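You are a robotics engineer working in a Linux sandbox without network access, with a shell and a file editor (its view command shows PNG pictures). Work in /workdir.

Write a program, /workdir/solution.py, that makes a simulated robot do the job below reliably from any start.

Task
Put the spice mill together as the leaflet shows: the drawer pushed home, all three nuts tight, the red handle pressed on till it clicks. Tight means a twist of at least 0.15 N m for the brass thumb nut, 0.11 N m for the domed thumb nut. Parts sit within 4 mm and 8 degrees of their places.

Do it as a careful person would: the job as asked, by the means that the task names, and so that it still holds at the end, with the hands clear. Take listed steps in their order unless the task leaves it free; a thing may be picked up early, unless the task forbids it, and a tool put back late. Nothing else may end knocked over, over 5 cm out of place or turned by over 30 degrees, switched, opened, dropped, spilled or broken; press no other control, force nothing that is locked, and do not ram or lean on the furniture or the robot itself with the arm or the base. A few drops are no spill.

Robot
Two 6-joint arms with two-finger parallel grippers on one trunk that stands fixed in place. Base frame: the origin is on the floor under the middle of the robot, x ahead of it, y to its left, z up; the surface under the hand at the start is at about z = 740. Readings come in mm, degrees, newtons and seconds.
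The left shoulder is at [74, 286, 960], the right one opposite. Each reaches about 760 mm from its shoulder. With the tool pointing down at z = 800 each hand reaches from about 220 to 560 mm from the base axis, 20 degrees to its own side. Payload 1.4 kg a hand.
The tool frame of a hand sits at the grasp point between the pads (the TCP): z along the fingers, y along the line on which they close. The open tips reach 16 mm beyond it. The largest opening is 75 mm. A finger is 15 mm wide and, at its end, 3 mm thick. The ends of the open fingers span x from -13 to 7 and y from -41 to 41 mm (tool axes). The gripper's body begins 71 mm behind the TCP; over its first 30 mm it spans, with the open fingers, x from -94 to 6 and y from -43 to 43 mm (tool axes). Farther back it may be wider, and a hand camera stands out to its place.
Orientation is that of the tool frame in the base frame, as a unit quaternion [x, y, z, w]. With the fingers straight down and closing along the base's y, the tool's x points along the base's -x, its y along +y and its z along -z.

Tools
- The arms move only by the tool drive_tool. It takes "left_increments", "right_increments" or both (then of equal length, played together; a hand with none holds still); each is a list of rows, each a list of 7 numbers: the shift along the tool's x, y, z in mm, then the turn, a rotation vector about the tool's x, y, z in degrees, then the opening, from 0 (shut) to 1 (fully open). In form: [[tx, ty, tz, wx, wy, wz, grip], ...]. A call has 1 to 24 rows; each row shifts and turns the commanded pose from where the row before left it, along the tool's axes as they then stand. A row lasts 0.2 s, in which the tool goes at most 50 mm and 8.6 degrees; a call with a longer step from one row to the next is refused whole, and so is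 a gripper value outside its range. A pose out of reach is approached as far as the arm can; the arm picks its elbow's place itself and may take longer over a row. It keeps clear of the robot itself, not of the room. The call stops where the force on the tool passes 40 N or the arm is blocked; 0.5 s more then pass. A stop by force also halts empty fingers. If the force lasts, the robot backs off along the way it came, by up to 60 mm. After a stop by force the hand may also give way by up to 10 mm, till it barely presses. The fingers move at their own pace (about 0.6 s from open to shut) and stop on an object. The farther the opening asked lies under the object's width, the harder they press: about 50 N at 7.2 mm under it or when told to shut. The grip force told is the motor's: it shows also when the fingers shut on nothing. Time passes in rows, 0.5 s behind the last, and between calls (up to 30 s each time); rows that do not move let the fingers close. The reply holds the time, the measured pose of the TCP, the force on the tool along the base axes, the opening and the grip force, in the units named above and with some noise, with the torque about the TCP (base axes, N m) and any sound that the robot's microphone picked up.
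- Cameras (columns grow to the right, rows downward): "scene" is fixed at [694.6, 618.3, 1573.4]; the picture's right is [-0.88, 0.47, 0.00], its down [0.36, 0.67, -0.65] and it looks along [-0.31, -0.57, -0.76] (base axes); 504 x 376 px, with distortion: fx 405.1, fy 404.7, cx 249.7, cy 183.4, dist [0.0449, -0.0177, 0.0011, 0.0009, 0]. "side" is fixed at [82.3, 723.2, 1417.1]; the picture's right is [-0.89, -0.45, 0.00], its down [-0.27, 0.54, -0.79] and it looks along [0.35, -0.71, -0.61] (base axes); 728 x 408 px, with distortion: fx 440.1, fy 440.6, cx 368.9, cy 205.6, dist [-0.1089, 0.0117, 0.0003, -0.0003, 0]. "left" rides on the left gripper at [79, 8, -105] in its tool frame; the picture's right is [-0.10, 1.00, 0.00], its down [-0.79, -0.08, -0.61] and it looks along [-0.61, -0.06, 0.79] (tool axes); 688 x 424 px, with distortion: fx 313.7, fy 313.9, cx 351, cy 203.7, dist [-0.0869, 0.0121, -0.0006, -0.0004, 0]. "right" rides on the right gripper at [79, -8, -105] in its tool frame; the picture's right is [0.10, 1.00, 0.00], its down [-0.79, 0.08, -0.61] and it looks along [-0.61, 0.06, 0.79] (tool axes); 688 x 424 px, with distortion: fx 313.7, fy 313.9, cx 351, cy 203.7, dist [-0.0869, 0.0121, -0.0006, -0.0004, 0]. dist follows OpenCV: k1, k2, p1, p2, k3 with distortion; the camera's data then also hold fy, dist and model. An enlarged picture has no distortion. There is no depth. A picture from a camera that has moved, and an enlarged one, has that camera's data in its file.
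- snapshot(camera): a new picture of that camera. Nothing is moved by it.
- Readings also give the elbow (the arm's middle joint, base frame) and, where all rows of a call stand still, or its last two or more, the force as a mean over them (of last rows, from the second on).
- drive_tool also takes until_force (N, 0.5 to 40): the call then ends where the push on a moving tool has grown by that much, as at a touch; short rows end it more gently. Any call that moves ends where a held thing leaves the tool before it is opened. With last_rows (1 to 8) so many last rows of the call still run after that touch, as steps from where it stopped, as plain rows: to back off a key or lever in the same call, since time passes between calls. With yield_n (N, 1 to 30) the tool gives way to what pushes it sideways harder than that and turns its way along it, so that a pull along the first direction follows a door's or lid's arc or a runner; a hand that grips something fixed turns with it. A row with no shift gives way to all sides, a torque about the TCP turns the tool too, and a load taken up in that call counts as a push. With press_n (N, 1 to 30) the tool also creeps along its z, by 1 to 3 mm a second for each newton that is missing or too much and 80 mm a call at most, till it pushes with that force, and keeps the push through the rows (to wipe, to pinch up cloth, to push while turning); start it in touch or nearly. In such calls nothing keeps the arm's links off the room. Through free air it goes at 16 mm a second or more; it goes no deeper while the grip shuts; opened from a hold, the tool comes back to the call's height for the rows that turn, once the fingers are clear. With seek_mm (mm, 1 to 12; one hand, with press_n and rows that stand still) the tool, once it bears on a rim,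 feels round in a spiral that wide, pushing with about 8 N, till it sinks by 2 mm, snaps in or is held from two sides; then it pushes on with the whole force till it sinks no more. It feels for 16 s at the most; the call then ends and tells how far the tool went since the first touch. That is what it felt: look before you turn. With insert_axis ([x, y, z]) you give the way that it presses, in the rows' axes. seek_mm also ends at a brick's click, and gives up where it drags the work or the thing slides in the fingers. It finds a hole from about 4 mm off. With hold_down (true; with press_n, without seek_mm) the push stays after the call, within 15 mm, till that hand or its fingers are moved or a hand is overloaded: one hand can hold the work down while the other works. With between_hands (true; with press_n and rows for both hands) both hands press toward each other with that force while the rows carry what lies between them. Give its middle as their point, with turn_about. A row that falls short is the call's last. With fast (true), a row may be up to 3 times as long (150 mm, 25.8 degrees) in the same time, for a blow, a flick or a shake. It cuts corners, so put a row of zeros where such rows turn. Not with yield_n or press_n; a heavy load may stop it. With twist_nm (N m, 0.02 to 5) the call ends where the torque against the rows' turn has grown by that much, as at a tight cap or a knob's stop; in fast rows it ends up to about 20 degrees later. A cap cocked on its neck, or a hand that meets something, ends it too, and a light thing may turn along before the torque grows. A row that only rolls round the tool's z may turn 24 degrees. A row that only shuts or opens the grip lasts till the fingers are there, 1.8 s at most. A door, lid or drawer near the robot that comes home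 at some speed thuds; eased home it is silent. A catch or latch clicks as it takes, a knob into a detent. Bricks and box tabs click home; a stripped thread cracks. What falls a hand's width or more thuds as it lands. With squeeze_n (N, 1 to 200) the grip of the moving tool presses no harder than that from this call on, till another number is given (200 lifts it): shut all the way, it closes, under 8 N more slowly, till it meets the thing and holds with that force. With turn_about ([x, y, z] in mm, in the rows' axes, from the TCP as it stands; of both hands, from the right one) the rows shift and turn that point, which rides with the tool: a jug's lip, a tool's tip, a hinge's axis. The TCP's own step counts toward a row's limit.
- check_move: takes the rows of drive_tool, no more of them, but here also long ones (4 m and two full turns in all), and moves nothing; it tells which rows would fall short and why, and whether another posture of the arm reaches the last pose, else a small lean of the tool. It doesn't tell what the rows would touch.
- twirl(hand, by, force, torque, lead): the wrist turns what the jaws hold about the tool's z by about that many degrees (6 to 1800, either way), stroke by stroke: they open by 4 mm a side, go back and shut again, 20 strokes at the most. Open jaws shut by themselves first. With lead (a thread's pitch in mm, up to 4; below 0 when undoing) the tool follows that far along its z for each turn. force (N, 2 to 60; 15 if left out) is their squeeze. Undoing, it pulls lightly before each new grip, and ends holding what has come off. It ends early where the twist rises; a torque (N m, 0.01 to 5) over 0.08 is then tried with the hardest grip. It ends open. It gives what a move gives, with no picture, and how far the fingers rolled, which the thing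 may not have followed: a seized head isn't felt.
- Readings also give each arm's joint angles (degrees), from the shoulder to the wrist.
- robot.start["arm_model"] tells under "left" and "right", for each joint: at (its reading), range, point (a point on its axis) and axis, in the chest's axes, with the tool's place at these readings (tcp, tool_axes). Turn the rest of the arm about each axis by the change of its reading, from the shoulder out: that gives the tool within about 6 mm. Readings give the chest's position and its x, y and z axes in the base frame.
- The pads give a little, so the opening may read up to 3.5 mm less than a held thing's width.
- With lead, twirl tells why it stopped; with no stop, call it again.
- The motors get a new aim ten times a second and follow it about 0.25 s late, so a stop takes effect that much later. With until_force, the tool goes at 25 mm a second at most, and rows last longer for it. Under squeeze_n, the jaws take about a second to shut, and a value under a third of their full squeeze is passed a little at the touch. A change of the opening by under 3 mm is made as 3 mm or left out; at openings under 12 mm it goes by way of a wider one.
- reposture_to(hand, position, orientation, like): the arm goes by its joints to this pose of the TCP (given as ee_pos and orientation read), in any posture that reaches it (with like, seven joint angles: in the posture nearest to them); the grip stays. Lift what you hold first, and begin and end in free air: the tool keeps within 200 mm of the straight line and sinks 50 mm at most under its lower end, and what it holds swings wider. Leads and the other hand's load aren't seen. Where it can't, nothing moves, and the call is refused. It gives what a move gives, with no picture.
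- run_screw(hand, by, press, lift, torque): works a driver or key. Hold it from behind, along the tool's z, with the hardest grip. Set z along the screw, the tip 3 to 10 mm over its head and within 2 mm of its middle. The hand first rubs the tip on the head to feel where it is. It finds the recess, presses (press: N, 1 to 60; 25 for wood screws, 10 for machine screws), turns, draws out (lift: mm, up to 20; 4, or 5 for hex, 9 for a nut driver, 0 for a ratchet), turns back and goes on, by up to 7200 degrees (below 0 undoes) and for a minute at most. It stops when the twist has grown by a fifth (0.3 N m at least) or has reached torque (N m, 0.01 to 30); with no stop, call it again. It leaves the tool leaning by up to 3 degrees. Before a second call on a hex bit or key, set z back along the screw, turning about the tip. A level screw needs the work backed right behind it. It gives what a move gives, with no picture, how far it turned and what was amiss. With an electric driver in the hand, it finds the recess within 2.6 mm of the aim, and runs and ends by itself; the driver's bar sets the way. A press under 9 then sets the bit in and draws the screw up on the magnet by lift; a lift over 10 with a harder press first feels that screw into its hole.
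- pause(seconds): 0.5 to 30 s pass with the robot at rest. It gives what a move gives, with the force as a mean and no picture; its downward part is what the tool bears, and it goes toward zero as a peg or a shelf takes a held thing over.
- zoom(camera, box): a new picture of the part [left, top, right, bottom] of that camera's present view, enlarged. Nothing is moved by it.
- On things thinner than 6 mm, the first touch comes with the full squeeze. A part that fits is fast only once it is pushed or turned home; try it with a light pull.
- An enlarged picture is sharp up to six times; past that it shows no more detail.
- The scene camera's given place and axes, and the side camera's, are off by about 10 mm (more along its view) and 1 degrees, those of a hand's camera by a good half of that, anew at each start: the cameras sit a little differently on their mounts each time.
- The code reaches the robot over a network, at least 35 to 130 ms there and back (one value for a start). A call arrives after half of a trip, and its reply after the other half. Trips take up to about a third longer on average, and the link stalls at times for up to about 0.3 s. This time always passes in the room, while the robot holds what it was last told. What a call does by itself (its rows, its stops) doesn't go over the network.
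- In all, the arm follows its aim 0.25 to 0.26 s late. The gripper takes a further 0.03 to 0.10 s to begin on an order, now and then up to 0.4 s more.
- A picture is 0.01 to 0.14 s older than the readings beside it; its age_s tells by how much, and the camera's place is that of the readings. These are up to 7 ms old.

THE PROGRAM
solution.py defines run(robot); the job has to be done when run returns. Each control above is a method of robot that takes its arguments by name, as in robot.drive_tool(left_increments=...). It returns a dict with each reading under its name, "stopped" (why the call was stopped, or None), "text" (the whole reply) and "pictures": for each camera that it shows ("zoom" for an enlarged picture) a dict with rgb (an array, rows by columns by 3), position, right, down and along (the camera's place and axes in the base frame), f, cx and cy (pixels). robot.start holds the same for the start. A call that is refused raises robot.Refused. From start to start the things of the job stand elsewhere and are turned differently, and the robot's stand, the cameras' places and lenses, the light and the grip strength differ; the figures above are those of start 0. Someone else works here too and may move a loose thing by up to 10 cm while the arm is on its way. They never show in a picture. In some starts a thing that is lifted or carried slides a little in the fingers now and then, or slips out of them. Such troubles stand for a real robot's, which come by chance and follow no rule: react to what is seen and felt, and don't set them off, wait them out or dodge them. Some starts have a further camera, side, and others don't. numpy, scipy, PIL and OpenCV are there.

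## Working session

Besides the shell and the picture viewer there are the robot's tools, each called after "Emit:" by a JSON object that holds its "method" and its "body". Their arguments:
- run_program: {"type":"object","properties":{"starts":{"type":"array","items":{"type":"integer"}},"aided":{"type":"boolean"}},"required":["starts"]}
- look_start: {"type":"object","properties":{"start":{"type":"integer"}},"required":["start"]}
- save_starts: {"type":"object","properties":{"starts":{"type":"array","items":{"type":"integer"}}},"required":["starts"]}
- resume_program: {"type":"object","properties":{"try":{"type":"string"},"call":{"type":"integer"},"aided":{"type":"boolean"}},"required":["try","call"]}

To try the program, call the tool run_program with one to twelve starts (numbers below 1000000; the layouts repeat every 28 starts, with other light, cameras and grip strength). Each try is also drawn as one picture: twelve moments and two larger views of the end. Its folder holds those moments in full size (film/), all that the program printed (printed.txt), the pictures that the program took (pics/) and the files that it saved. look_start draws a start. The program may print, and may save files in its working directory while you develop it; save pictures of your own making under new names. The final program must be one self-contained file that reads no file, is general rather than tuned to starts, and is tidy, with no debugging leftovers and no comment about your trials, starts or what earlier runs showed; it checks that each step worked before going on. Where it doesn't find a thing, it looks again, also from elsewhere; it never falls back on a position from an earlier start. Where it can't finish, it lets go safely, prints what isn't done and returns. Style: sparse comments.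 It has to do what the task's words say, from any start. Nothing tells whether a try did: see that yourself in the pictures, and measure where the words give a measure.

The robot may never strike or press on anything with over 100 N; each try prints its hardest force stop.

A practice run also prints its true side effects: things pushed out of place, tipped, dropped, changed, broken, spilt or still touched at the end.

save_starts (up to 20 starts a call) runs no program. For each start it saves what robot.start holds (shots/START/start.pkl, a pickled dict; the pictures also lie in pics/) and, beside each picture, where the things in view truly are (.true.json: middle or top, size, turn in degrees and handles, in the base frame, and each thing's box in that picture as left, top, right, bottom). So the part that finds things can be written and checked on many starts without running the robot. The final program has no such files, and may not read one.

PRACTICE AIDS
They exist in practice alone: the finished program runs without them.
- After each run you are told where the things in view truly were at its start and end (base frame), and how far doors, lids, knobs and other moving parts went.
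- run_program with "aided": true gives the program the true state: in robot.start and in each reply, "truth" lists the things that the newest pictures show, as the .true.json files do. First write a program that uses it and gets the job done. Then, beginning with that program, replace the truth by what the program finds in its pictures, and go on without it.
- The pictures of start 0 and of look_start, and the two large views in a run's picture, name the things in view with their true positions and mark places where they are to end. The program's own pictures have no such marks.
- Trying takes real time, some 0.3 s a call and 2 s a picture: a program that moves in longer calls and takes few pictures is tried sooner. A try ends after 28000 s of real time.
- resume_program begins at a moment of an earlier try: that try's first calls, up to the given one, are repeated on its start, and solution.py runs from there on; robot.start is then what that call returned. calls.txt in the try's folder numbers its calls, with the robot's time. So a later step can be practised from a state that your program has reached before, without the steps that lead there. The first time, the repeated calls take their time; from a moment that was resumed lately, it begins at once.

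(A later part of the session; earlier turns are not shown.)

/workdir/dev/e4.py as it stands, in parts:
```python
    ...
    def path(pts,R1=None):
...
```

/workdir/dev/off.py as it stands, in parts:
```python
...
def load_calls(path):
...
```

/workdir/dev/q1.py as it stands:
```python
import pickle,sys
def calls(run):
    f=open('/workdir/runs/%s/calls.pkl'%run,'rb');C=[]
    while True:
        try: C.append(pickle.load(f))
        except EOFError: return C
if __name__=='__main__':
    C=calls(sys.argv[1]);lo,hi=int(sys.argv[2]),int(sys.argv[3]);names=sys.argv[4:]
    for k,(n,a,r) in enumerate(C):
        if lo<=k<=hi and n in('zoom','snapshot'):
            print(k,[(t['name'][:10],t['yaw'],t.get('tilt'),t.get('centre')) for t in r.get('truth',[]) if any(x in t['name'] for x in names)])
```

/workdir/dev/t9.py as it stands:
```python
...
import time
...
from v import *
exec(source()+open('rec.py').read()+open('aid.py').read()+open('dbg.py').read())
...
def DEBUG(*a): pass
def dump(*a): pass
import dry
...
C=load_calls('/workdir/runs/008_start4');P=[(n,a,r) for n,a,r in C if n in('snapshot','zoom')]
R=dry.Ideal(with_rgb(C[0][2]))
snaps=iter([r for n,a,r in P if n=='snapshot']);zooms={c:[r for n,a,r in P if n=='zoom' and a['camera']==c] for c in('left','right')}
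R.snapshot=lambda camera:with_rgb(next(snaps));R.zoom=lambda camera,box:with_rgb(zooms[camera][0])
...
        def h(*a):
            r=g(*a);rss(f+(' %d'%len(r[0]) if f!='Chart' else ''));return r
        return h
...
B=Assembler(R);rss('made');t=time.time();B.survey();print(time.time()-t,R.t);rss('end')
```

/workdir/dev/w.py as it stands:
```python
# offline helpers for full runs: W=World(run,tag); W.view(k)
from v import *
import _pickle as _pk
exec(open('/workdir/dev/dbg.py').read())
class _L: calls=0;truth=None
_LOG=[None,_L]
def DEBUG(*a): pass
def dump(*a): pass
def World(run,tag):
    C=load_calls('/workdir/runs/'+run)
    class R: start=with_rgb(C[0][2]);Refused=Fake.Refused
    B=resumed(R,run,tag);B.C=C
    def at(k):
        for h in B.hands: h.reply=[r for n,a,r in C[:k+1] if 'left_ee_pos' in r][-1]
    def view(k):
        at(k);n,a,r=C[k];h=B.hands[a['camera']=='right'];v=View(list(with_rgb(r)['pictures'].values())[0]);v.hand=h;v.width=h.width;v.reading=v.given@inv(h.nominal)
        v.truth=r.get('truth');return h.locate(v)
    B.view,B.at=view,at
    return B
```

View /workdir/runs/031_start34/film.png

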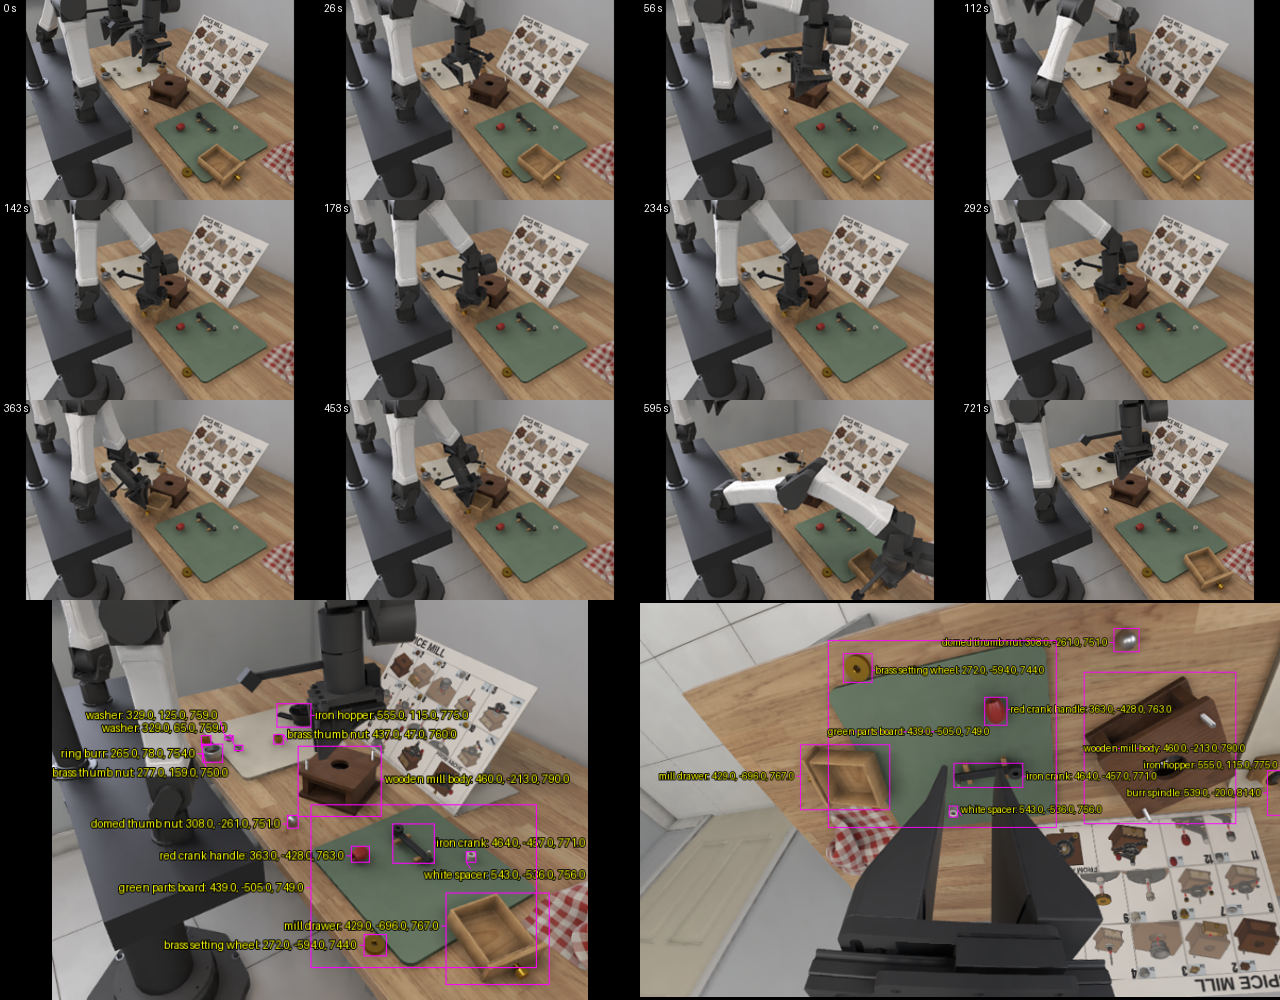

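```bash
cd /workdir; cat src/f_find.py src/c_fit.py
```

```text
# ---------------------------------------------------------------- finding things

SURE = 0.6


def tint(rgb):
    logs = np.log(rgb + 5)
    return np.stack([logs[..., 1], logs[..., 0] - logs[..., 1], logs[..., 2] - logs[..., 1]], axis=-1)


def likeness(tints, colour):
    """How well (0 to 1) tints go with a colour."""
    allowed = np.r_[0.6, 0.12 + 0.22 * np.abs(colour[1:])] * (1.4 if colour == STEEL else 1)
    return 1 / (1 + (((tints - colour) / allowed) ** 2).sum(-1) ** 2)


class Chart:
    """The table as from straight above, put together from several views: its tints and how busy it looks."""

    CELL = 2.5

    def __init__(self, views):
        x, y = np.mgrid[120:800:self.CELL, -880:680:self.CELL]
        self.places = np.dstack([x, y, np.full_like(x, TABLE + 14)])
        merits = np.zeros((len(views), *x.shape), np.float32)
        for merit, view in zip(merits, views):
            uv = view.project(self.places)
            merit += unit(view.pose[:3, 3] - self.places)[..., 2] * view.inside(uv) * view.sample(view.clear(4), uv)
        best = np.argsort(merits, axis=0)[:-4:-1].astype(np.uint8)
        merits = np.take_along_axis(merits, best, 0)
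        best, layers = np.where(merits > 0.3, best, best[:1]), np.zeros((*best.shape, 4), np.float32)
        for k, view in enumerate(views):
            power = view.gradient(0)[..., 2]
            layer = np.dstack([tint(view.level(0)), cv2.GaussianBlur(power / (power + 0.03), (0, 0), 2)])
            np.copyto(layers, view.sample(layer, view.project(self.places)), where=(best == k)[..., None])
        self.seen = merits[0] > 0.3
        self.tints, self.busy = np.median(layers[..., :3], axis=0), np.median(layers[..., 3], axis=0) * self.seen

    def blur(self, image, size):
        return cv2.GaussianBlur(image.astype(np.float32), (0, 0), size / self.CELL)

    def mean(self, image, side):
        return cv2.blur(image.astype(np.float32), (int(side / self.CELL),) * 2)

    def peaks(self, image, apart, count):
        """The places where the image is highest."""
        image, found = image.copy(), []
        while len(found) < count and image.max() > 0:
            found.append(self.places.reshape(-1, 3)[image.argmax()])
            image[np.linalg.norm(self.places - found[-1], axis=2) < apart] = 0
        return found


def score(found):
    return found[0]


def facing(views, point, count):
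    """The views that show a point best, the best one last."""
    def merit(view):
        eye = view.pose[:3, 3]
        shows = view.inside(view.project(point), 12) and not hidden(eye, point[None], view.blocks)[0]
        return shows * view.f[0] * (eye - point)[2] / norm(eye - point) ** 2

    return [view for view in sorted(views, key=merit)[-count:] if merit(view) > 0]


def glance(shape, views, pose, reach, others=()):
    """Shifts a shape over the table to where the views show its edges best. Returns how well, and the pose."""
    ticks = np.linspace(-reach, reach, 11)
    shifts = np.array([(x, y, 0) for x in ticks for y in ticks])
    total, count = np.zeros(len(shifts)), 1e-6
    for view in views:
        size = view.f[0] / norm(view.pose[:3, 3] - pose[:3, 3])
        level = int(np.clip(np.log2(size * reach / 10 + 1e-3) + 0.5, 0, 3))
        edges = Edges(view, shape, pose, others, size * np.ptp(shape.points, axis=0).max() / 14, 60)
        if len(edges.P) > 8:
            uv = view.project(apply(pose, edges.P) + shifts[:, None]) / 2 ** level
            total += edge_strength(view.sample(view.gradient(level), uv), edges.normal).sum(1)
            count += len(edges.P)
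    return total.max() / count, moved(pose, shifts[total.argmax()])


class Finder(Bench):
    """Finds the boards and the parts in pictures."""

    def near(self, point, *but):
        """Meshes that may hide something at a point."""
        meshes = [part.mesh for part in self.placed(*but)] + self.holders
        meshes = [mesh for mesh in meshes if np.linalg.norm(mesh[0] - point, axis=1).min() < 110]
        return meshes + [hand.part.shape.at(hand.pose @ hand.load) for hand in self.hands if hand.part and hand.part not in but]

    def rested(self, part, pose):
        """The pose, let down onto the table or a board."""
        P = apply(pose, np.r_[part.shape.points, part.cloud])
        return moved(pose, UP * (self.floor(P) - P[:, 2]).max())

    def tipped(self, part, pose):
        """The pose of a part that has tipped over a board's edge, in a list that is empty if there is no edge."""
        middle, size = apply(pose, part.box.mean(0)), np.ptp(part.box, axis=0).max()
        ring = np.array([direction(a) for a in range(0, 360, 10)])
        slope = (self.floor(middle + (size / 2 + 5) * ring) - TABLE) @ ring
        for tilt in np.arange(590 / size, 36 if norm(slope) > 1 else 0, 2):
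            T = self.rested(part, frame(middle, rot(np.cross(unit(slope), UP) * tilt)) @ frame(-middle) @ pose)
            if apply(T, part.shape.points)[:, 2].min() < TABLE + 1:
                return [T]
        return []

    def adjust(self, part, views, pose, spread, yaw=8.0):
        """Fits a loose part near a pose. Returns how well it shows, and the pose."""
        middle, upright = apply(pose, part.box.mean(0)), abs(pose[2, 2]) > 0.7
        askew = abs(wrap(angle(pose[:3, 2], UP), 90)) > 3 or part.name == 'spindle' and not upright
        spread = (spread, spread, *((2.5, 6, 6) if askew else (1, 0.7, 0.7)), 0.1 if part.spin and upright else yaw)
        others = self.near(middle, part)
        seen, motion = refit([part.shape.at(pose)], views, frame(middle), spread, others)
        return seen * (0.5 + 0.5 * self.coloured(part, views, motion @ pose, others)), motion @ pose

    def coloured(self, part, views, pose, others):
        """How well the views show the part's colour at a pose."""
        P = apply(pose, part.cloud[::len(part.cloud) // 60 + 1] * 0.8 + part.box.mean(0) * 0.2)
        tints = [view.sample(view.level(0), view.project(P)[None])[0, ~hidden(view.pose[:3, 3], P, view.blocks + others)] for view in views]
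        return likeness(np.median(tint(np.vstack(tints)), axis=0), part.colour) if sum(map(len, tints)) else 0.0

    def postures(self, part, at):
        """The ways in which a part may rest at a place."""
        centred = frame(-part.box.mean(0))
        poses = [standing(at, yaw) @ centred for yaw in ((0,) if part.spin else range(-45, 46 if part is self.body else 315, 15))]
        if part.spin:
            poses += [lying(part, at, yaw) for yaw in range(0, 180 if part.flips else 360, 30) if part.height > 10]
            if not part.flips and part.name.endswith(('brass nut', 'burr')):
                poses.append(frame(at) @ turn(y=180) @ centred)
        return [self.rested(part, pose) for pose in poses]

    def identify(self, part, views, at, reach):
        """The way of resting near a place that fits the views best: how well, and the pose."""
        others = self.near(at, part)
        found = [glance(part.shape, views[-3:], pose, reach, others) for pose in self.postures(part, at)]
        poses = [self.rested(part, pose) for _, pose in found[:part.spin] + sorted(found[part.spin:], key=score)[-2:]]
        poses += [T for pose in (poses[0], poses[-1]) for T in self.tipped(part, pose)]
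        return max((self.adjust(part, views, pose, max(reach / 4, 3), 10) for pose in poses), key=score)

    def find_boards(self, views, chart):
        shape = Shape(block((-150, 150), (-150, 150), (-10, 0), 20))
        boards, busy = [], np.minimum(chart.busy, 0.4)
        outline = chart.mean(busy, 324) * 324 ** 2 - chart.mean(busy, 276) * 276 ** 2
        for colour in (GREEN, CREAM):
            cover = chart.mean(likeness(chart.tints, colour) * chart.seen, 300) * (outline / 28800 - chart.mean(busy, 276))
            if boards:
                cover *= np.linalg.norm(chart.places - boards[0][:3, 3] - (0, 590, 0), axis=2) < 110
            at = chart.peaks(cover, 1, 1)[0] - 4 * UP
            seeing = facing(views, at, 6)
            pose = max((glance(shape, seeing, standing(at, yaw), 40) for yaw in range(-12, 13, 3)), key=score)[1]
            pose, seen = fit(shape, seeing, pose, (6, 6, 0.3, 0.1, 0.1, 2))
            note('board', seen)
            if seen < 0.3:
                raise Trouble('a parts board was not found')
            boards.append(level(pose, TABLE + 10))
        self.set_boards(*boards)

    def open_table(self, chart, *but):
        """Mask of the places on the table where no part or holder is known to be."""
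        x, y = (chart.places - self.centre)[..., :2].transpose(2, 0, 1)
        things = np.vstack([self.fixed, *(apply(part.pose, part.cloud) for part in self.placed(*but))])
        free = cKDTree(things[things[:, 2] > TABLE + 11, :2]).query(chart.places[..., :2], distance_upper_bound=8)[0] > 7
        return free & chart.seen & (x > -225) & (x < np.where(abs(y) < 225, 165, 300)) & (abs(y) < 720)

    def cluttered(self, chart, free):
        """Mask of the wide, busy patches that are no parts."""
        busy = (chart.busy > 0.12) & free
        return (chart.mean(chart.mean(busy, 120) > 0.7, 130) > 0) & (chart.mean(busy, 25) > 0.6)

    def overlaps(self, part, pose):
        middle = apply(pose, part.box.mean(0))
        return any(norm((other.middle - middle)[:2]) < np.ptp(other.box, axis=0).min() / 2 + 6 for other in self.placed(part))

    def candidates(self, part, views, chart):
        """Likely poses of a part with how well each fits, the best first."""
        found = [self.adjust(part, seeing, pose, 3, 3) for pose in self.homes(part)
                 if (seeing := facing(views, apply(pose, part.box.mean(0)), 4)) and not self.overlaps(part, pose)]
        if max(found, key=score, default=(0,))[0] < 0.4:
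            size, free = np.sort(np.ptp(part.box, axis=0))[1:].prod() ** 0.5 / 2, self.open_table(chart, part)
            like = likeness(chart.tints, part.colour) * free
            like = np.maximum(chart.blur(like, size * 0.6) - 0.5 * chart.blur(like, size * 2.5), 0) + 0.1 * (part.colour == STEEL)
            busy = np.maximum(chart.blur(chart.busy * free, size * 0.8) - 0.7 * chart.blur(chart.busy * free, size * 2.5), 0) + 0.05
            x, y = (chart.places - self.centre)[..., :2].transpose(2, 0, 1)
            unlikely = self.cluttered(chart, free) | (x < -195) | (abs(y) > 620)
            for at in chart.peaks(like * busy * free * np.where(unlikely, 0.2, 1), size + 8, 8):
                if (seeing := facing(views, at, 4)) and max(found, key=score, default=(0,))[0] < SURE:
                    found += [f for f in [self.identify(part, seeing, at, max(8, 0.6 * size))] if not self.overlaps(part, f[1])]
        return sorted((f for f in found if f[0] > 0.22), key=score, reverse=True)

    def find_all(self, views):
        """Finds the boards and the parts, the plainest first. Returns the parts that are in doubt, with their likely poses."""
        chart, doubtful = Chart(views), {}
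        self.find_boards(views, chart)
        for part in self.parts.values():
            found = self.candidates(part, views, chart)
            seen, part.pose = found[0] if found else (0, None)
            note('found', part.name, seen, part.pose is not None and (part.middle, round(part.pose[2, 2], 2)), np.array([f[0] for f in found]))
            if seen < 0.5:
                doubtful[part] = found
        clutter = chart.places[::2, ::2][self.cluttered(chart, self.open_table(chart))[::2, ::2]] + 6 * UP
        self.clutter = clutter[[all(norm((P - part.middle)[:2]) > part.radius + 25 for part in self.placed()) for P in clutter]]
        return doubtful


# ---------------------------------------------------------------- fitting shapes to pictures

def loft(rings, T=np.eye(4)):
    """Mesh through anticlockwise rings of points that run up the outside and down the inside."""
    count, sides = np.shape(rings)[:2]
    here = np.arange(count * sides)
    beside = here - here % sides + (here + 1) % sides
    faces = np.r_[np.c_[here, beside, beside + sides], np.c_[here, beside + sides, here + sides]]
    return apply(T, np.reshape(rings, (-1, 3))), faces % len(here)


def solid(rings, T=np.eye(4)):
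    ends = [np.broadcast_to(np.mean(ring, axis=0), np.shape(ring)) for ring in (rings[0], rings[-1])]
    return loft([ends[0], *rings, ends[1]], T)


def lathe(profile, T=np.eye(4), sides=28):
    """Round mesh with the given (radius, height) profile."""
    circle = np.array([direction(360 * k / sides) for k in range(sides)]) * (1 + 3.3 / sides ** 2)
    return loft([circle * r + UP * z for r, z in profile], T)


def block(x, y, z, corner=0.0, inset=None, T=np.eye(4)):
    """Box with rounded upright edges. With insets, one for each height in z, its walls follow that profile."""
    def ring(height, inset):
        radius = max(corner - inset, 0.01)
        return [(x[i] + (1 - 2 * i) * (inset + radius), y[j] + (1 - 2 * j) * (inset + radius), height) + radius * direction(90 * k + a)
                for k, (i, j) in enumerate(((1, 1), (0, 1), (0, 0), (1, 0))) for a in ((0, 30, 60, 90) if corner else (45,))]
    return solid([ring(*level) for level in zip(z, inset or (0, 0))], T)


class Shape:
    """A triangle mesh that knows which of its edges show from where."""

    def __init__(self, *pieces, crease=38):
        starts = np.cumsum([0] + [len(points) for points, _ in pieces])
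        self.points = np.vstack([points for points, _ in pieces])
        faces = np.vstack([faces + start for (_, faces), start in zip(pieces, starts)])
        a, b, c = self.points[faces.T]
        normals = np.cross(b - a, c - a)
        real = np.linalg.norm(normals, axis=1) > 1e-6
        self.faces, self.normals = faces[real], unit(normals[real])
        ends = np.sort(self.faces[:, [0, 1, 1, 2, 2, 0]].reshape(-1, 2), axis=1)
        order = np.lexsort(ends.T)
        pair = np.flatnonzero((ends[order[1:]] == ends[order[:-1]]).all(1))
        self.edges, self.sides = ends[order[pair]], np.c_[order[pair], order[pair + 1]] // 3
        self.sharp = np.prod(self.normals[self.sides], axis=1).sum(1) < np.cos(np.radians(crease))

    def at(self, T):
        return apply(T, self.points), self.faces

    def outline(self, eye, spacing):
        """Evenly spaced spots on the edges that face the eye: their edges' ends and how far along they lie."""
        facing = (((eye - self.points[self.faces[:, 0]]) * self.normals).sum(1) > 0)[self.sides]
        ends = self.edges[(facing[:, 0] != facing[:, 1]) | self.sharp & facing[:, 0]]
        a, b = unit(self.points[ends.T] - eye)
        length = np.r_[0, np.cumsum(np.linalg.norm(a - b, axis=1) + 1e-9)]
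        spots = np.interp(np.arange(spacing / 2, length[-1], spacing), length, np.arange(len(length)))
        return ends[spots.astype(int)], (spots % 1)[:, None]


def hidden(eye, P, pieces):
    """Which of the points lie behind one of the meshes."""
    corners = np.vstack([points[faces] for points, faces in pieces]) - eye
    volume = np.linalg.det(corners)
    inverse = np.linalg.inv(corners[volume < -1e-3]).astype(np.float32)
    a, b, c = (P - eye).astype(np.float32) @ inverse.transpose(2, 1, 0)
    return ((np.minimum(np.minimum(a, b), c) >= 0) & (a + b + c > 1.004)).any(1)


class Edges:
    """The spots on a shape's edges that a view should show."""

    def __init__(self, view, shape, T, others=(), spacing=6.0, most=400):
        eye = view.pose[:3, 3]
        self.view = view
        span = np.ptp(shape.points, axis=0).max() / norm(eye - apply(T, shape.points.mean(0)))
        ends, share = shape.outline(apply(inv(T), eye), min(spacing / view.f[0], span / 9))
        a, b = shape.points[ends.T]
        P = a + share * (b - a)
        keep = np.flatnonzero(view.inside(view.project(apply(T, P)), 4))
        keep = keep[::len(keep) // (2 * most) + 1]
        keep = keep[~hidden(eye, apply(T, P[keep]), [shape.at(T), *view.blocks, *others])]
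        self.ends, self.share, self.P, self.along = ends[keep], share[keep], P[keep], unit(b - a)[keep]
        self.place(T)

    def place(self, T):
        self.uv = self.view.project(apply(T, self.P))
        self.tangent = unit(self.view.project(apply(T, self.P + 0.1 * self.along)) - self.uv)
        self.normal = self.tangent[:, ::-1] * (1, -1)

    def slopes(self, T):
        """Pixels by which each spot moves for each of the six small motions of the shape."""
        return np.stack([self.view.project(apply(T @ nudge, self.P)) - self.uv for nudge in NUDGES], axis=2) * 1e3

    def search(self, level, reach):
        """Colour steps across each spot: where they lie (pixels) and how clear they are (0 to 1)."""
        size, t = 2 ** level, np.arange(-reach - 2, reach + 3)
        across = self.uv[:, None] / size + self.normal[:, None] * t[:, None]
        strip = sum(self.view.sample(self.view.level(level), across + s * self.tangent[:, None]) for s in (-2.5, -1.2, 0, 1.2, 2.5)) / 5
        step = np.linalg.norm(strip[:, 2:] - strip[:, :-2], axis=2)
        before, step, after = step[:, :-2], step[:, 1:-1], step[:, 2:]
        contrast = step / (strip[:, 2:-2].mean(2) + 40)
        clear = (step > before) * (step >= after) * contrast ** 2 / (contrast ** 2 + 0.09 ** 2)
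        return size * (t[2:-2] + np.clip((after - before) / (2 * (2 * step - before - after) + 1e-6), -0.5, 0.5)), clear


NUDGES = [twist(1e-3 * e) for e in np.eye(6)]


def slide(edges, T, spread, level, count):
    """Different poses that line a shape up with the picture, sought by trial over its whole likely range."""
    gradient, some = edges.view.gradient(level), slice(None, None, len(edges.P) // 120 + 1)
    uv, normal = edges.uv[some, None] / 2 ** level, edges.normal[some, None].astype(np.float32)
    slopes = edges.slopes(T)[some] * spread / 2 ** level
    metric = np.einsum('nij,nik->jk', slopes, slopes) / len(uv)
    jitter = np.linalg.cholesky(np.linalg.inv(metric + 4 * np.eye(6))).T
    random = np.random.default_rng(0)
    steps = random.normal(size=(4000, 6)) * random.uniform(0.3, 1.5, (4000, 1))
    for size in (2.0, 1.2, 0.7, 0.0):
        score = edge_strength(edges.view.sample(gradient, uv + (slopes @ steps.T).transpose(0, 2, 1)), normal).mean(0)
        ranked, best = steps[np.argsort(0.004 * (steps ** 2).sum(1) - score)], []
        while len(ranked) and len(best) < (40 if size else count):
            best.append(ranked[0])
            ranked = ranked[((ranked - ranked[0]) @ metric * (ranked - ranked[0])).sum(1) > (1 if size else 4)]
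        steps = np.r_[best, np.repeat(best, 25, axis=0) + size * random.normal(size=(25 * len(best), 6)) @ jitter]
    return [T @ twist(step * spread) for step in best]


def edge_strength(gradient, normal):
    """How clearly (0 to 1) a picture's gradient shows an edge with this normal."""
    x, y = normal[..., 0], normal[..., 1]
    power = np.maximum(gradient[..., 0] * (x * x - y * y) + gradient[..., 1] * 2 * x * y - 0.5 * gradient[..., 2], 0)
    return power / (power + 0.002 + 0.2 * gradient[..., 2])


def snap(shape, views, guess, T, spread, others, levels):
    """Draws a shape onto the nearest edges. Returns its pose and the share of its edges that show there."""
    for level in levels:
        found = [e for e in (Edges(view, shape, T, others) for view in views) if len(e.P)]
        if not found:
            return T, 0.0
        across = np.vstack([np.einsum('nij,ni->nj', e.slopes(T), e.normal) for e in found])
        places, clear = (np.vstack(column) for column in zip(*(e.search(level, 6) for e in found)))
        off = inv(guess) @ T
        off, x = np.r_[off[:3, 3], rotvec(off)], np.zeros(6)
        for blur in np.array([2.5, 2.5, 2, 1.5, 1.2, 1, 0.8, 0.8]) * 2 ** level:
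            near = clear * np.exp(-0.5 * ((places - (across @ x)[:, None]) / blur) ** 2)
            weight = near / (near.sum(1, keepdims=True) + 0.15) * 0.1 / blur ** 2
            x = np.linalg.solve(across.T * weight.sum(1) @ across + np.diag(spread ** -2), across.T @ (weight * places).sum(1) - off / spread ** 2)
        T = T @ twist(x)
    return T, float((clear * np.exp(-0.5 * ((places - (across @ x)[:, None]) / 1.3) ** 2)).max(1).mean())


def fit(shape, views, guess, spread, others=(), tries=3):
    """Pose of a shape from its edges in the views, and the share of them that show.
    Spread tells how far it may lie from the guess, in its own axes."""
    spread, edges = np.array(spread, float), Edges(views[-1], shape, guess, others)
    if len(edges.P) < 12:
        return guess, 0.0
    top = int(np.clip(np.log2(np.ptp(edges.uv, axis=0).max() / 45), 0, 2))
    starts = [guess] + (slide(edges, guess, spread, top, tries) if tries else [])
    T = max((snap(shape, views, guess, T, spread, others, (top, max(top - 1, 0))) for T in starts), key=lambda found: found[1])[0]
    return snap(shape, views, guess, T, spread, others, (0, 0))


def refit(pieces, views, pivot, spread, others=(), tries=3):
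    """How well meshes show in the views, and the motion that brings them onto their edges. Spread is given in the pivot's axes."""
    shape = Shape(*[(apply(inv(pivot), points), faces) for points, faces in pieces])
    T, seen = fit(shape, views, pivot, spread, others, tries)
    return seen, T @ inv(pivot)
```

```bash
cd /workdir; grep -E "domed" runs/031_start34/out.txt | head -5 | cut -c1-200; for s in 28 31 32 33 35 36 37 38 39 40 41; do awk '/===== step 1 /{exit} {print}' runs/031_start$s/out.txt | grep domed | cut -c1-150 | sed "s/^/$s /"; done; cat dev/t8.py dev/t9.py
```

```text
[46 62s] found domed nut 0.47 (array([ 292.69, -271.54,  750.91]), np.float64(1.0)) [0.47 0.32 0.28 0.28 0.27 0.27 0.25 0.24]
[51 102s] examine domed nut [0.32 0.32] [ 293.41 -271.33  752.16] [0.72 0.21 1.25] 1.0
[56 113s] examine domed nut [0.11 0.1 ] [514.56 -62.52 762.18] [0.4  0.98 0.27] 0.0
[60 118s] examine domed nut [0.12 0.44] [553.17 -34.11 762.05] [-11.43   9.88   1.17] 0.0
28 [46 65s] found domed nut 0.51 (array([ 434.99, -580.83,  751.37]), np.float64(1.0)) [0.51 0.45 0.44 0.37 0.26 0.25]
31 [46 61s] found domed nut 0.52 (array([ 562.11, -379.55,  761.36]), np.float64(1.0)) [0.52 0.34 0.32 0.3  0.29 0.23]
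32 [46 63s] found domed nut 0.45 (array([ 454.65, -185.42,  761.2 ]), np.float64(1.0)) [0.45 0.37 0.33 0.33 0.3  0.3  0.29 0.25]
32 [51 102s] examine domed nut [0.3 0.3] [ 454.44 -185.03  761.38] [-0.21  0.4   0.18] 1.0
32 [56 112s] examine domed nut [0.11 0.12] [389.05 447.45 752.5 ] [-3.34  2.98 -3.91] 0.0
32 [61 123s] examine domed nut [0.12 0.11] [455.11  51.68 750.85] [ -5.5  -13.38   0.28] 0.0
32 [67 141s] examine domed nut [0.09 0.1 ] [457.33 366.37 760.99] [-11.68  -2.73   0.4 ] 0.0
33 [46 64s] found domed nut 0.42 (array([ 490.76, -512.91,  761.39]), np.float64(1.0)) [0.42 0.31 0.29 0.27 0.25 0.23]
33 [52 107s] examine domed nut [0.01 0.01] [ 492.71 -502.75  760.96] [ 1.95 10.16 -0.43] -0.0
33 [57 118s] examine domed nut [0.1  0.12] [542.18  51.15 761.07] [ 1.99 14.52  0.1 ] 1.0
33 [62 132s] examine domed nut [0.06 0.12] [539.37  34.45 760.9 ] [ 8.99 -2.58 -0.26] -0.0
33 [68 149s] examine domed nut [0.16 0.2 ] [575.22  64.74 760.82] [-4.27  3.2  -0.03] -0.0
33 [113 221s] examine domed nut [0.16 0.45] [ 552.73 -511.9   758.93] [ 0.36 -3.15 -1.41] 1.0
35 [46 63s] found domed nut 0.53 (array([ 477.03, -107.15,  751.22]), np.float64(1.0)) [0.53 0.43 0.4  0.38 0.33 0.33 0.31 0.23]
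36 [46 66s] found domed nut 0.44 (array([ 473.14, -243.04,  761.55]), np.float64(1.0)) [0.44 0.32 0.31 0.3  0.29 0.28 0.28]
36 [53 115s] examine domed nut [0.42 0.42] [ 473.39 -242.71  761.37] [ 0.25  0.33 -0.18] 1.0
37 [46 62s] found domed nut 0.59 (array([ 305.54, -310.06,  750.93]), np.float64(1.0)) [0.59 0.43 0.4  0.38 0.37 0.31]
38 [46 63s] found domed nut 0.48 (array([ 360.3 , -377.55,  761.1 ]), np.float64(1.0)) [0.48 0.34 0.31 0.31 0.3  0.3  0.28 0.25]
38 [51 102s] examine domed nut [0.03 0.05] [ 370.79 -373.86  760.69] [10.49  3.69 -0.41] 0.01
38 [53 106s] examine domed nut [0.37 0.27] [ 746.94 -456.98  750.97] [  2.   -16.02   0.08] 0.02
38 [55 108s] examine domed nut [0.25 0.26] [ 724.02 -456.39  750.62] [  1.33 -10.47   0.16] 0.01
38 [57 110s] examine domed nut [0.25 0.26] [ 724.18 -456.26  750.59] [  3.37 -10.79  -0.42] 0.01
39 [46 62s] found domed nut 0.44 (array([ 638.25, -403.92,  754.62]), np.float64(0.83)) [0.44 0.34 0.3  0.29 0.29 0.28 0.22]
39 [69 133s] examine domed nut [0.16 0.14] [ 633.91 -403.73  758.3 ] [-4.33  0.2   3.68] 0.76
39 [73 137s] examine domed nut [0.12 0.1 ] [ 633.21 -360.97  756.28] [-1.01  8.64  0.05] 0.81
39 [79 153s] examine domed nut [0.23 0.18] [598.84   1.83 761.8 ] [-6.38  8.74  0.87] 0.0
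39 [83 159s] examine domed nut [0.07 0.11] [ 657.62 -365.1   750.64] [12.81 -3.51 -1.37] 0.0
39 [189 336s] examine domed nut [0.35 0.34] [ 289.55 -230.27  752.36] [-1.03 -1.07  1.71] 1.0
39 [193 343s] examine domed nut [0.15 0.12] [ 642.26 -391.59  755.95] [2.6  0.73 1.16] 0.81
39 [199 358s] examine domed nut [0.16 0.1 ] [597.37   1.63 760.88] [-6.63 10.38  0.38] -0.0
39 [203 365s] examine domed nut [0.08 0.14] [ 656.36 -366.37  750.94] [11.9  -7.74 -1.28] 0.0
40 [46 63s] found domed nut 0.4 (array([ 350.15, -263.6 ,  762.37]), np.float64(1.0)) [0.4  0.29 0.29 0.28 0.24]
40 [52 110s] examine domed nut [0.27 0.27] [ 345.38 -265.39  761.5 ] [-4.77 -1.79 -0.86] 1.0
40 [58 127s] examine domed nut [0.13 0.13] [566.33 178.67 760.4 ] [ 0.09  0.04 -0.35] 0.0
40 [63 137s] examine domed nut [0.11 0.12] [ 722.62 -242.08  749.73] [ 5.02 -7.13 -0.86] 0.0
40 [69 152s] examine domed nut [0.11 0.1 ] [564.94 174.8  760.8 ] [-0.52  4.55 -0.27] 0.0
41 [46 62s] found domed nut 0.43 (array([ 409.24, -238.14,  749.43]), np.float64(0.0)) [0.43 0.32 0.31 0.28 0.27 0.24]
41 [52 110s] examine domed nut [0.16 0.28] [ 413.2  -240.39  750.65] [ 3.96 -2.26  1.22] 1.0
41 [56 118s] examine domed nut [0.13 0.13] [566.25 -12.37 761.06] [ 6.09 -3.79  0.31] 0.01
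41 [61 131s] examine domed nut [0.1  0.11] [571.66 207.2  760.6 ] [ 8.69 -6.39 -0.06] -0.0
41 [66 142s] examine domed nut [0.12 0.19] [569.77 268.38 762.09] [-20.23  -7.92   1.97] 1.0
# survey code path on recorded pictures
from v import *
exec(source()+open('rec.py').read()+open('aid.py').read()+open('dbg.py').read())
def note(*a): print(*[np.round(x,2) if isinstance(x,(np.ndarray,float,np.floating)) else x for x in a])
def DEBUG(*a): pass
def dump(*a): pass
import dry
C=load_calls('/workdir/runs/008_start4');P=[(n,a,r) for n,a,r in C if n in('snapshot','zoom')]
R=dry.Ideal(with_rgb(C[0][2]))
snaps=iter([r for n,a,r in P if n=='snapshot']);zooms={c:[r for n,a,r in P if n=='zoom' and a['camera']==c] for c in('left','right')}
R.snapshot=lambda camera:with_rgb(next(snaps));R.zoom=lambda camera,box:with_rgb(zooms[camera][0])
B=Assembler(R);t=time.time();B.survey();print(time.time()-t,R.t)
# memory profile of the survey
import resource,os
import time
rss('start')
from v import *
exec(source()+open('rec.py').read()+open('aid.py').read()+open('dbg.py').read())
def note(*a): print(*[np.round(x,2) if isinstance(x,(np.ndarray,float,np.floating)) else x for x in a]);rss('   ')
def DEBUG(*a): pass
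def dump(*a): pass
import dry
rss('imports')
C=load_calls('/workdir/runs/008_start4');P=[(n,a,r) for n,a,r in C if n in('snapshot','zoom')]
R=dry.Ideal(with_rgb(C[0][2]))
snaps=iter([r for n,a,r in P if n=='snapshot']);zooms={c:[r for n,a,r in P if n=='zoom' and a['camera']==c] for c in('left','right')}
R.snapshot=lambda camera:with_rgb(next(snaps));R.zoom=lambda camera,box:with_rgb(zooms[camera][0])
for f in ('table_features','match_views','Chart'):
    def wrapf(f,g):
        def h(*a):
            r=g(*a);rss(f+(' %d'%len(r[0]) if f!='Chart' else ''));return r
        return h
    globals()[f]=wrapf(f,globals()[f])
B=Assembler(R);rss('made');t=time.time();B.survey();print(time.time()-t,R.t);rss('end')
```

```bash
cd /workdir; cat > /tmp/x.py <<'E'
import sys,glob,cv2,numpy as np
L=[(34,51),(34,60),(32,51),(33,113),(36,53),(38,53),(39,69),(39,189),(40,52),(41,52),(39,79),(33,68)]
ims=[cv2.resize(cv2.imread(sorted(glob.glob(f'/workdir/runs/031_start{s}/d{k:04d}_*.jpg'))[0]),(500,308),interpolation=cv2.INTER_AREA) for s,k in L]
cv2.imwrite('/tmp/a.png',np.vstack([np.hstack(ims[k:k+3]) for k in range(0,12,3)]))
E
python3 /tmp/x.py
```

```text
(no output)
```

View /tmp/a.png

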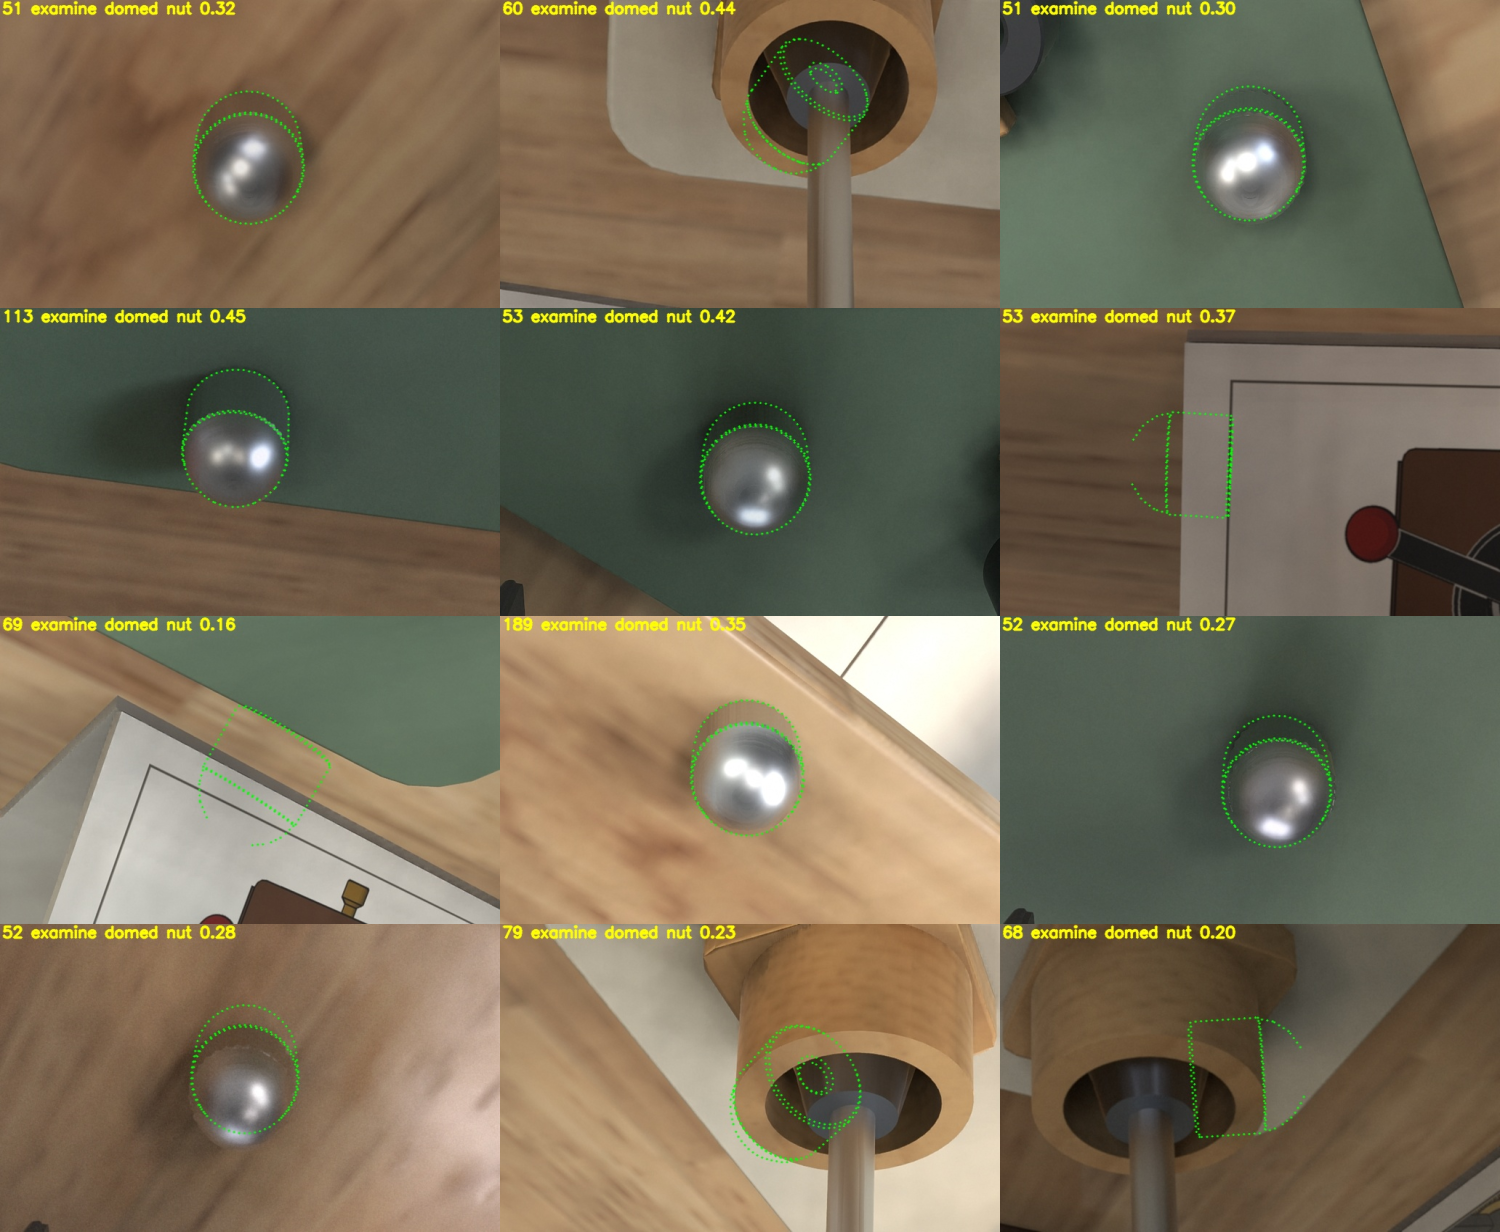

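```bash
cd /workdir/dev; cat > /tmp/x.py <<'E'
import sys;sys.path.insert(0,'/workdir/dev')
from w import *
from q1 import calls
for d in sorted(glob.glob('/workdir/runs/031_start*'))+sorted(glob.glob('/workdir/runs/028_start*')):
    C=calls(d.split('/')[-1])
    T=[t for n,a,r in C[:50] for t in r.get('truth') or [] if 'domed' in t['name']]
    print(d[-11:],T and {k:v for k,v in T[0].items() if k in('centre','tilt','yaw','top')})
C=load_calls('/workdir/runs/031_start41');ims=[]
for k,(n,a,r) in enumerate(C):
    for t in r.get('truth') or []:
        if 'domed' in t['name'] and n in('zoom','snapshot'):
            b=[v for kk,v in t.items() if 'box' in kk]
            if k<5: print(t)
E
python3 /tmp/x.py
```

```text
031_start28 {'centre': [441.0, -570.0, 751.0], 'yaw': -61.0, 'tilt': 90}
031_start31 {'centre': [559.0, -377.0, 761.0], 'yaw': -23.0, 'tilt': 0}
031_start32 {'centre': [458.0, -185.0, 761.0], 'yaw': 152.0, 'tilt': 0}
031_start33 {'centre': [504.0, -496.0, 762.0], 'yaw': 133.0, 'tilt': 0}
031_start34 {'centre': [305.0, -266.0, 751.0], 'yaw': 32.0, 'tilt': 0}
031_start35 {'centre': [482.0, -97.0, 751.0], 'yaw': 103.0, 'tilt': 0}
031_start36 {'centre': [475.0, -247.0, 761.0], 'yaw': -28.0, 'tilt': 0}
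031_start37 {'centre': [306.0, -313.0, 751.0], 'yaw': 129.0, 'tilt': 0}
031_start38 {'centre': [371.0, -368.0, 761.0], 'yaw': -87.0, 'tilt': 0}
031_start39 {'centre': [303.0, -229.0, 751.0], 'yaw': 83.0, 'tilt': 0}
031_start40 {'centre': [349.0, -271.0, 761.0], 'yaw': -13.0, 'tilt': 0}
031_start41 {'centre': [405.0, -241.0, 751.0], 'yaw': -33.0, 'tilt': 0}
/028_start0 {'centre': [441.0, -570.0, 751.0], 'yaw': -61.0, 'tilt': 90}
/028_start1 {'centre': [376.0, -210.0, 751.0], 'yaw': 1.0, 'tilt': 0}
028_start10 {'centre': [371.0, -368.0, 761.0], 'yaw': -87.0, 'tilt': 0}
028_start11 {'centre': [303.0, -229.0, 751.0], 'yaw': 83.0, 'tilt': 0}
/028_start2 {'centre': [512.0, -328.0, 761.0], 'yaw': 33.0, 'tilt': 0}
/028_start3 {'centre': [559.0, -377.0, 761.0], 'yaw': -23.0, 'tilt': 0}
/028_start4 {'centre': [458.0, -185.0, 761.0], 'yaw': 152.0, 'tilt': 0}
/028_start5 {'centre': [504.0, -496.0, 762.0], 'yaw': 133.0, 'tilt': 0}
/028_start6 {'centre': [305.0, -266.0, 751.0], 'yaw': 32.0, 'tilt': 0}
/028_start7 {'centre': [482.0, -97.0, 751.0], 'yaw': 103.0, 'tilt': 0}
/028_start8 {'centre': [475.0, -247.0, 761.0], 'yaw': -28.0, 'tilt': 0}
/028_start9 {'centre': [306.0, -313.0, 751.0], 'yaw': 129.0, 'tilt': 0}
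{'name': 'domed thumb nut', 'centre': [405.0, -241.0, 751.0], 'size': [22.0, 22.0, 23.0], 'yaw': -33.0, 'tilt': 0, 'foot_top_z': [740.0, 763.0]}
```

```bash
cd /workdir; grep -h -E "load domed|on mill domed" runs/031_start*/out.txt | cut -c1-130 | head -30; ls runs/028_start0 | grep state | head -3; cat src/b_calib.py | sed -n '60,113p'
```

```text
[682 1276s] load domed nut [0.74] (array([-0.01, -0.11, -0.34]), array([-0.02, -0.78, -0.  ]))
[687 1285s] load domed nut [0.64] (array([-0.07,  0.01, -0.17]), array([ 0.03, -0.19, -0.06]))
[689 1288s] load domed nut [0.66] (array([ 0.12, -0.03, -0.16]), array([-0.13,  0.09,  0.06]))
[694 1293s] on mill domed nut 0.72 [  0.09  -0.54 169.97] [ 0.53  0.   -0.04]
[764 1460s] on mill domed nut 0.78 [ -0.31   0.12 164.21] [-0.44 -0.33 -0.08]
[86 170s] load domed nut [0.47 0.47] (array([-0.27,  0.07, -0.06]), array([-0.22,  0.12,  0.12]))
[616 1192s] load domed nut [0.67] (array([ 0.81,  0.11, -0.76]), array([-0.1 , -0.15, -0.01]))
[621 1202s] load domed nut [0.57] (array([ 0.14,  0.08, -0.29]), array([ 0.09,  0.5 , -0.11]))
[625 1210s] load domed nut [0.59] (array([ 0.12,  0.  , -0.17]), array([-0.03,  0.29, -0.04]))
[630 1215s] on mill domed nut 0.69 [ -0.03  -0.36 169.66] [ 0.97 -0.02  0.  ]
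[700 1387s] on mill domed nut 0.76 [ -0.23   0.11 164.8 ] [-0.38 -0.15  0.04]
[637 1188s] load domed nut [0.66] (array([-0.11, -0.16,  0.47]), array([-0.25,  0.06,  0.04]))
[642 1197s] load domed nut [0.63] (array([-0.19,  0.04,  0.05]), array([-0.1 ,  0.57, -0.  ]))
[646 1206s] load domed nut [0.61] (array([ 0.02, -0.01, -0.01]), array([-0.06,  0.23, -0.03]))
[650 1214s] load domed nut [0.61] (array([-0.01, -0.01, -0.  ]), array([-0.08,  0.04, -0.03]))
[655 1219s] on mill domed nut 0.66 [  0.14  -1.14 168.98] [ 1.17  0.24 -0.16]
[725 1387s] on mill domed nut 0.77 [ -0.36  -0.04 164.02] [-0.42 -0.24 -0.02]
[213 387s] load domed nut [0.54] (array([-0.33, -0.09,  0.11]), array([-0.34,  0.48, -0.01]))
[729 1407s] load domed nut [0.74] (array([-0.19, -0.05,  0.49]), array([-0.16, -0.31,  0.02]))
[734 1416s] load domed nut [0.66] (array([-0.05,  0.09, -0.09]), array([0.09, 0.85, 0.02]))
[736 1419s] load domed nut [0.65] (array([-0.05,  0.02,  0.14]), array([ 0.14,  0.06, -0.02]))
[741 1425s] on mill domed nut 0.69 [ -0.27  -0.77 168.36] [ 1.06 -0.22  0.2 ]
[811 1592s] on mill domed nut 0.81 [  0.1    0.21 163.8 ] [-0.44  0.13 -0.08]
state_0.pkl
state_calibrated.pkl


def calibrate(hands, views):
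    """Finds the joints' offsets and sag that make all views of the table agree."""
    first, second, a, b = match_views(views)
    count, own = len(views), 21
    spread = np.r_[np.tile([2, 1, 1, 1.5, 2.5, 3, 1, 0.5, 1, 0.15, 0.15, 0.01, 0.1, 0.06, 0.08, 3, 3, 3, 0.4, 0.8, 0.01], len(hands)),
                   np.tile([0.15, 0.25, 0.25, 0.25, 0.05, 0.05, 0.05], count)]
    extra = own * len(hands)

    def camera(x, k):
        hand = views[k].hand
        mine, each = x[own * hands.index(hand):][:own], x[extra + 7 * k:][:7]
        hand.offsets, hand.tip = mine[:6], twist(mine[6:12])
        hand.sag = np.r_[0, mine[12:15] + (0.45, 0.25, 0.73), 0.9, 0]
        hand.root = frame(hand.kin.base) @ twist(mine[15:]) @ frame(-hand.kin.base)
        return hand.true(views[k].reading, each[0]) @ hand.camera @ twist(each[1:])

    x = np.zeros(len(spread))
    nudges = [twist(1e-3 * e) for e in np.eye(6)]
    for scale in (40, 20, 10, 6, 4, 3, 2, 1.5, 1.5, 1.5):
        poses = np.array([camera(x, k) for k in range(count)])
        chain = np.zeros((count, 6, len(x)))
        for k in range(count):
            start = own * hands.index(views[k].hand)
            for n in (*range(start, start + own), *range(extra + 7 * k, extra + 7 * k + 7)):
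                change = inv(poses[k]) @ camera(x + 1e-2 * (np.arange(len(x)) == n), k)
                chain[k, :, n] = np.r_[change[:3, 3], rotvec(change)] * 1e2
        A, B = poses[first], poses[second]
        error = transfer_error(A, B, a, b, TABLE)
        slopes = np.stack([transfer_error(A @ d, B, a, b, TABLE) for d in nudges] +
                          [transfer_error(A, B @ d, a, b, TABLE) for d in nudges], axis=2)
        slopes = (slopes - error[..., None]) * 1e3
        weight = 0.1 / (1 + (error ** 2).sum(1) / scale ** 2) ** 2
        index = np.c_[first[:, None] * 6 + np.arange(6), second[:, None] * 6 + np.arange(6)]
        H, g = np.zeros((6 * count, 6 * count)), np.zeros(6 * count)
        np.add.at(H, (index[:, :, None], index[:, None]), np.einsum('nki,nkj,n->nij', slopes, slopes, weight))
        np.add.at(g, index, np.einsum('nki,nk,n->ni', slopes, error, weight))
        chain = chain.reshape(6 * count, -1)
        x = x - np.linalg.solve(chain.T @ H @ chain + np.diag(spread ** -2.0), chain.T @ g + x / spread ** 2)
    for k, view in enumerate(views):
        view.hand.locate(view, camera(x, k))
    good = np.linalg.norm(error, axis=1) < 2.5
    note('calib', round(good.mean(), 2), good.sum(), x[:extra].reshape(2, -1), x[extra:].reshape(-1, 7).std(0))
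    if good.mean() < 0.4:
        raise Trouble('the views of the table do not agree')


def find_mount(hand, view):
    """Finds where the camera sits from a picture of the open fingers. Tells whether they showed."""
    view.pose, view.blocks = hand.nominal, []
    fingers, seen = fit(Shape(*finger_pair(view.width), crease=180), [view], np.eye(4), (5, 4, 6, 0.4, 0.4, 0.4))
    hand.camera = inv(fingers) @ hand.nominal
    return seen > 0.6
```

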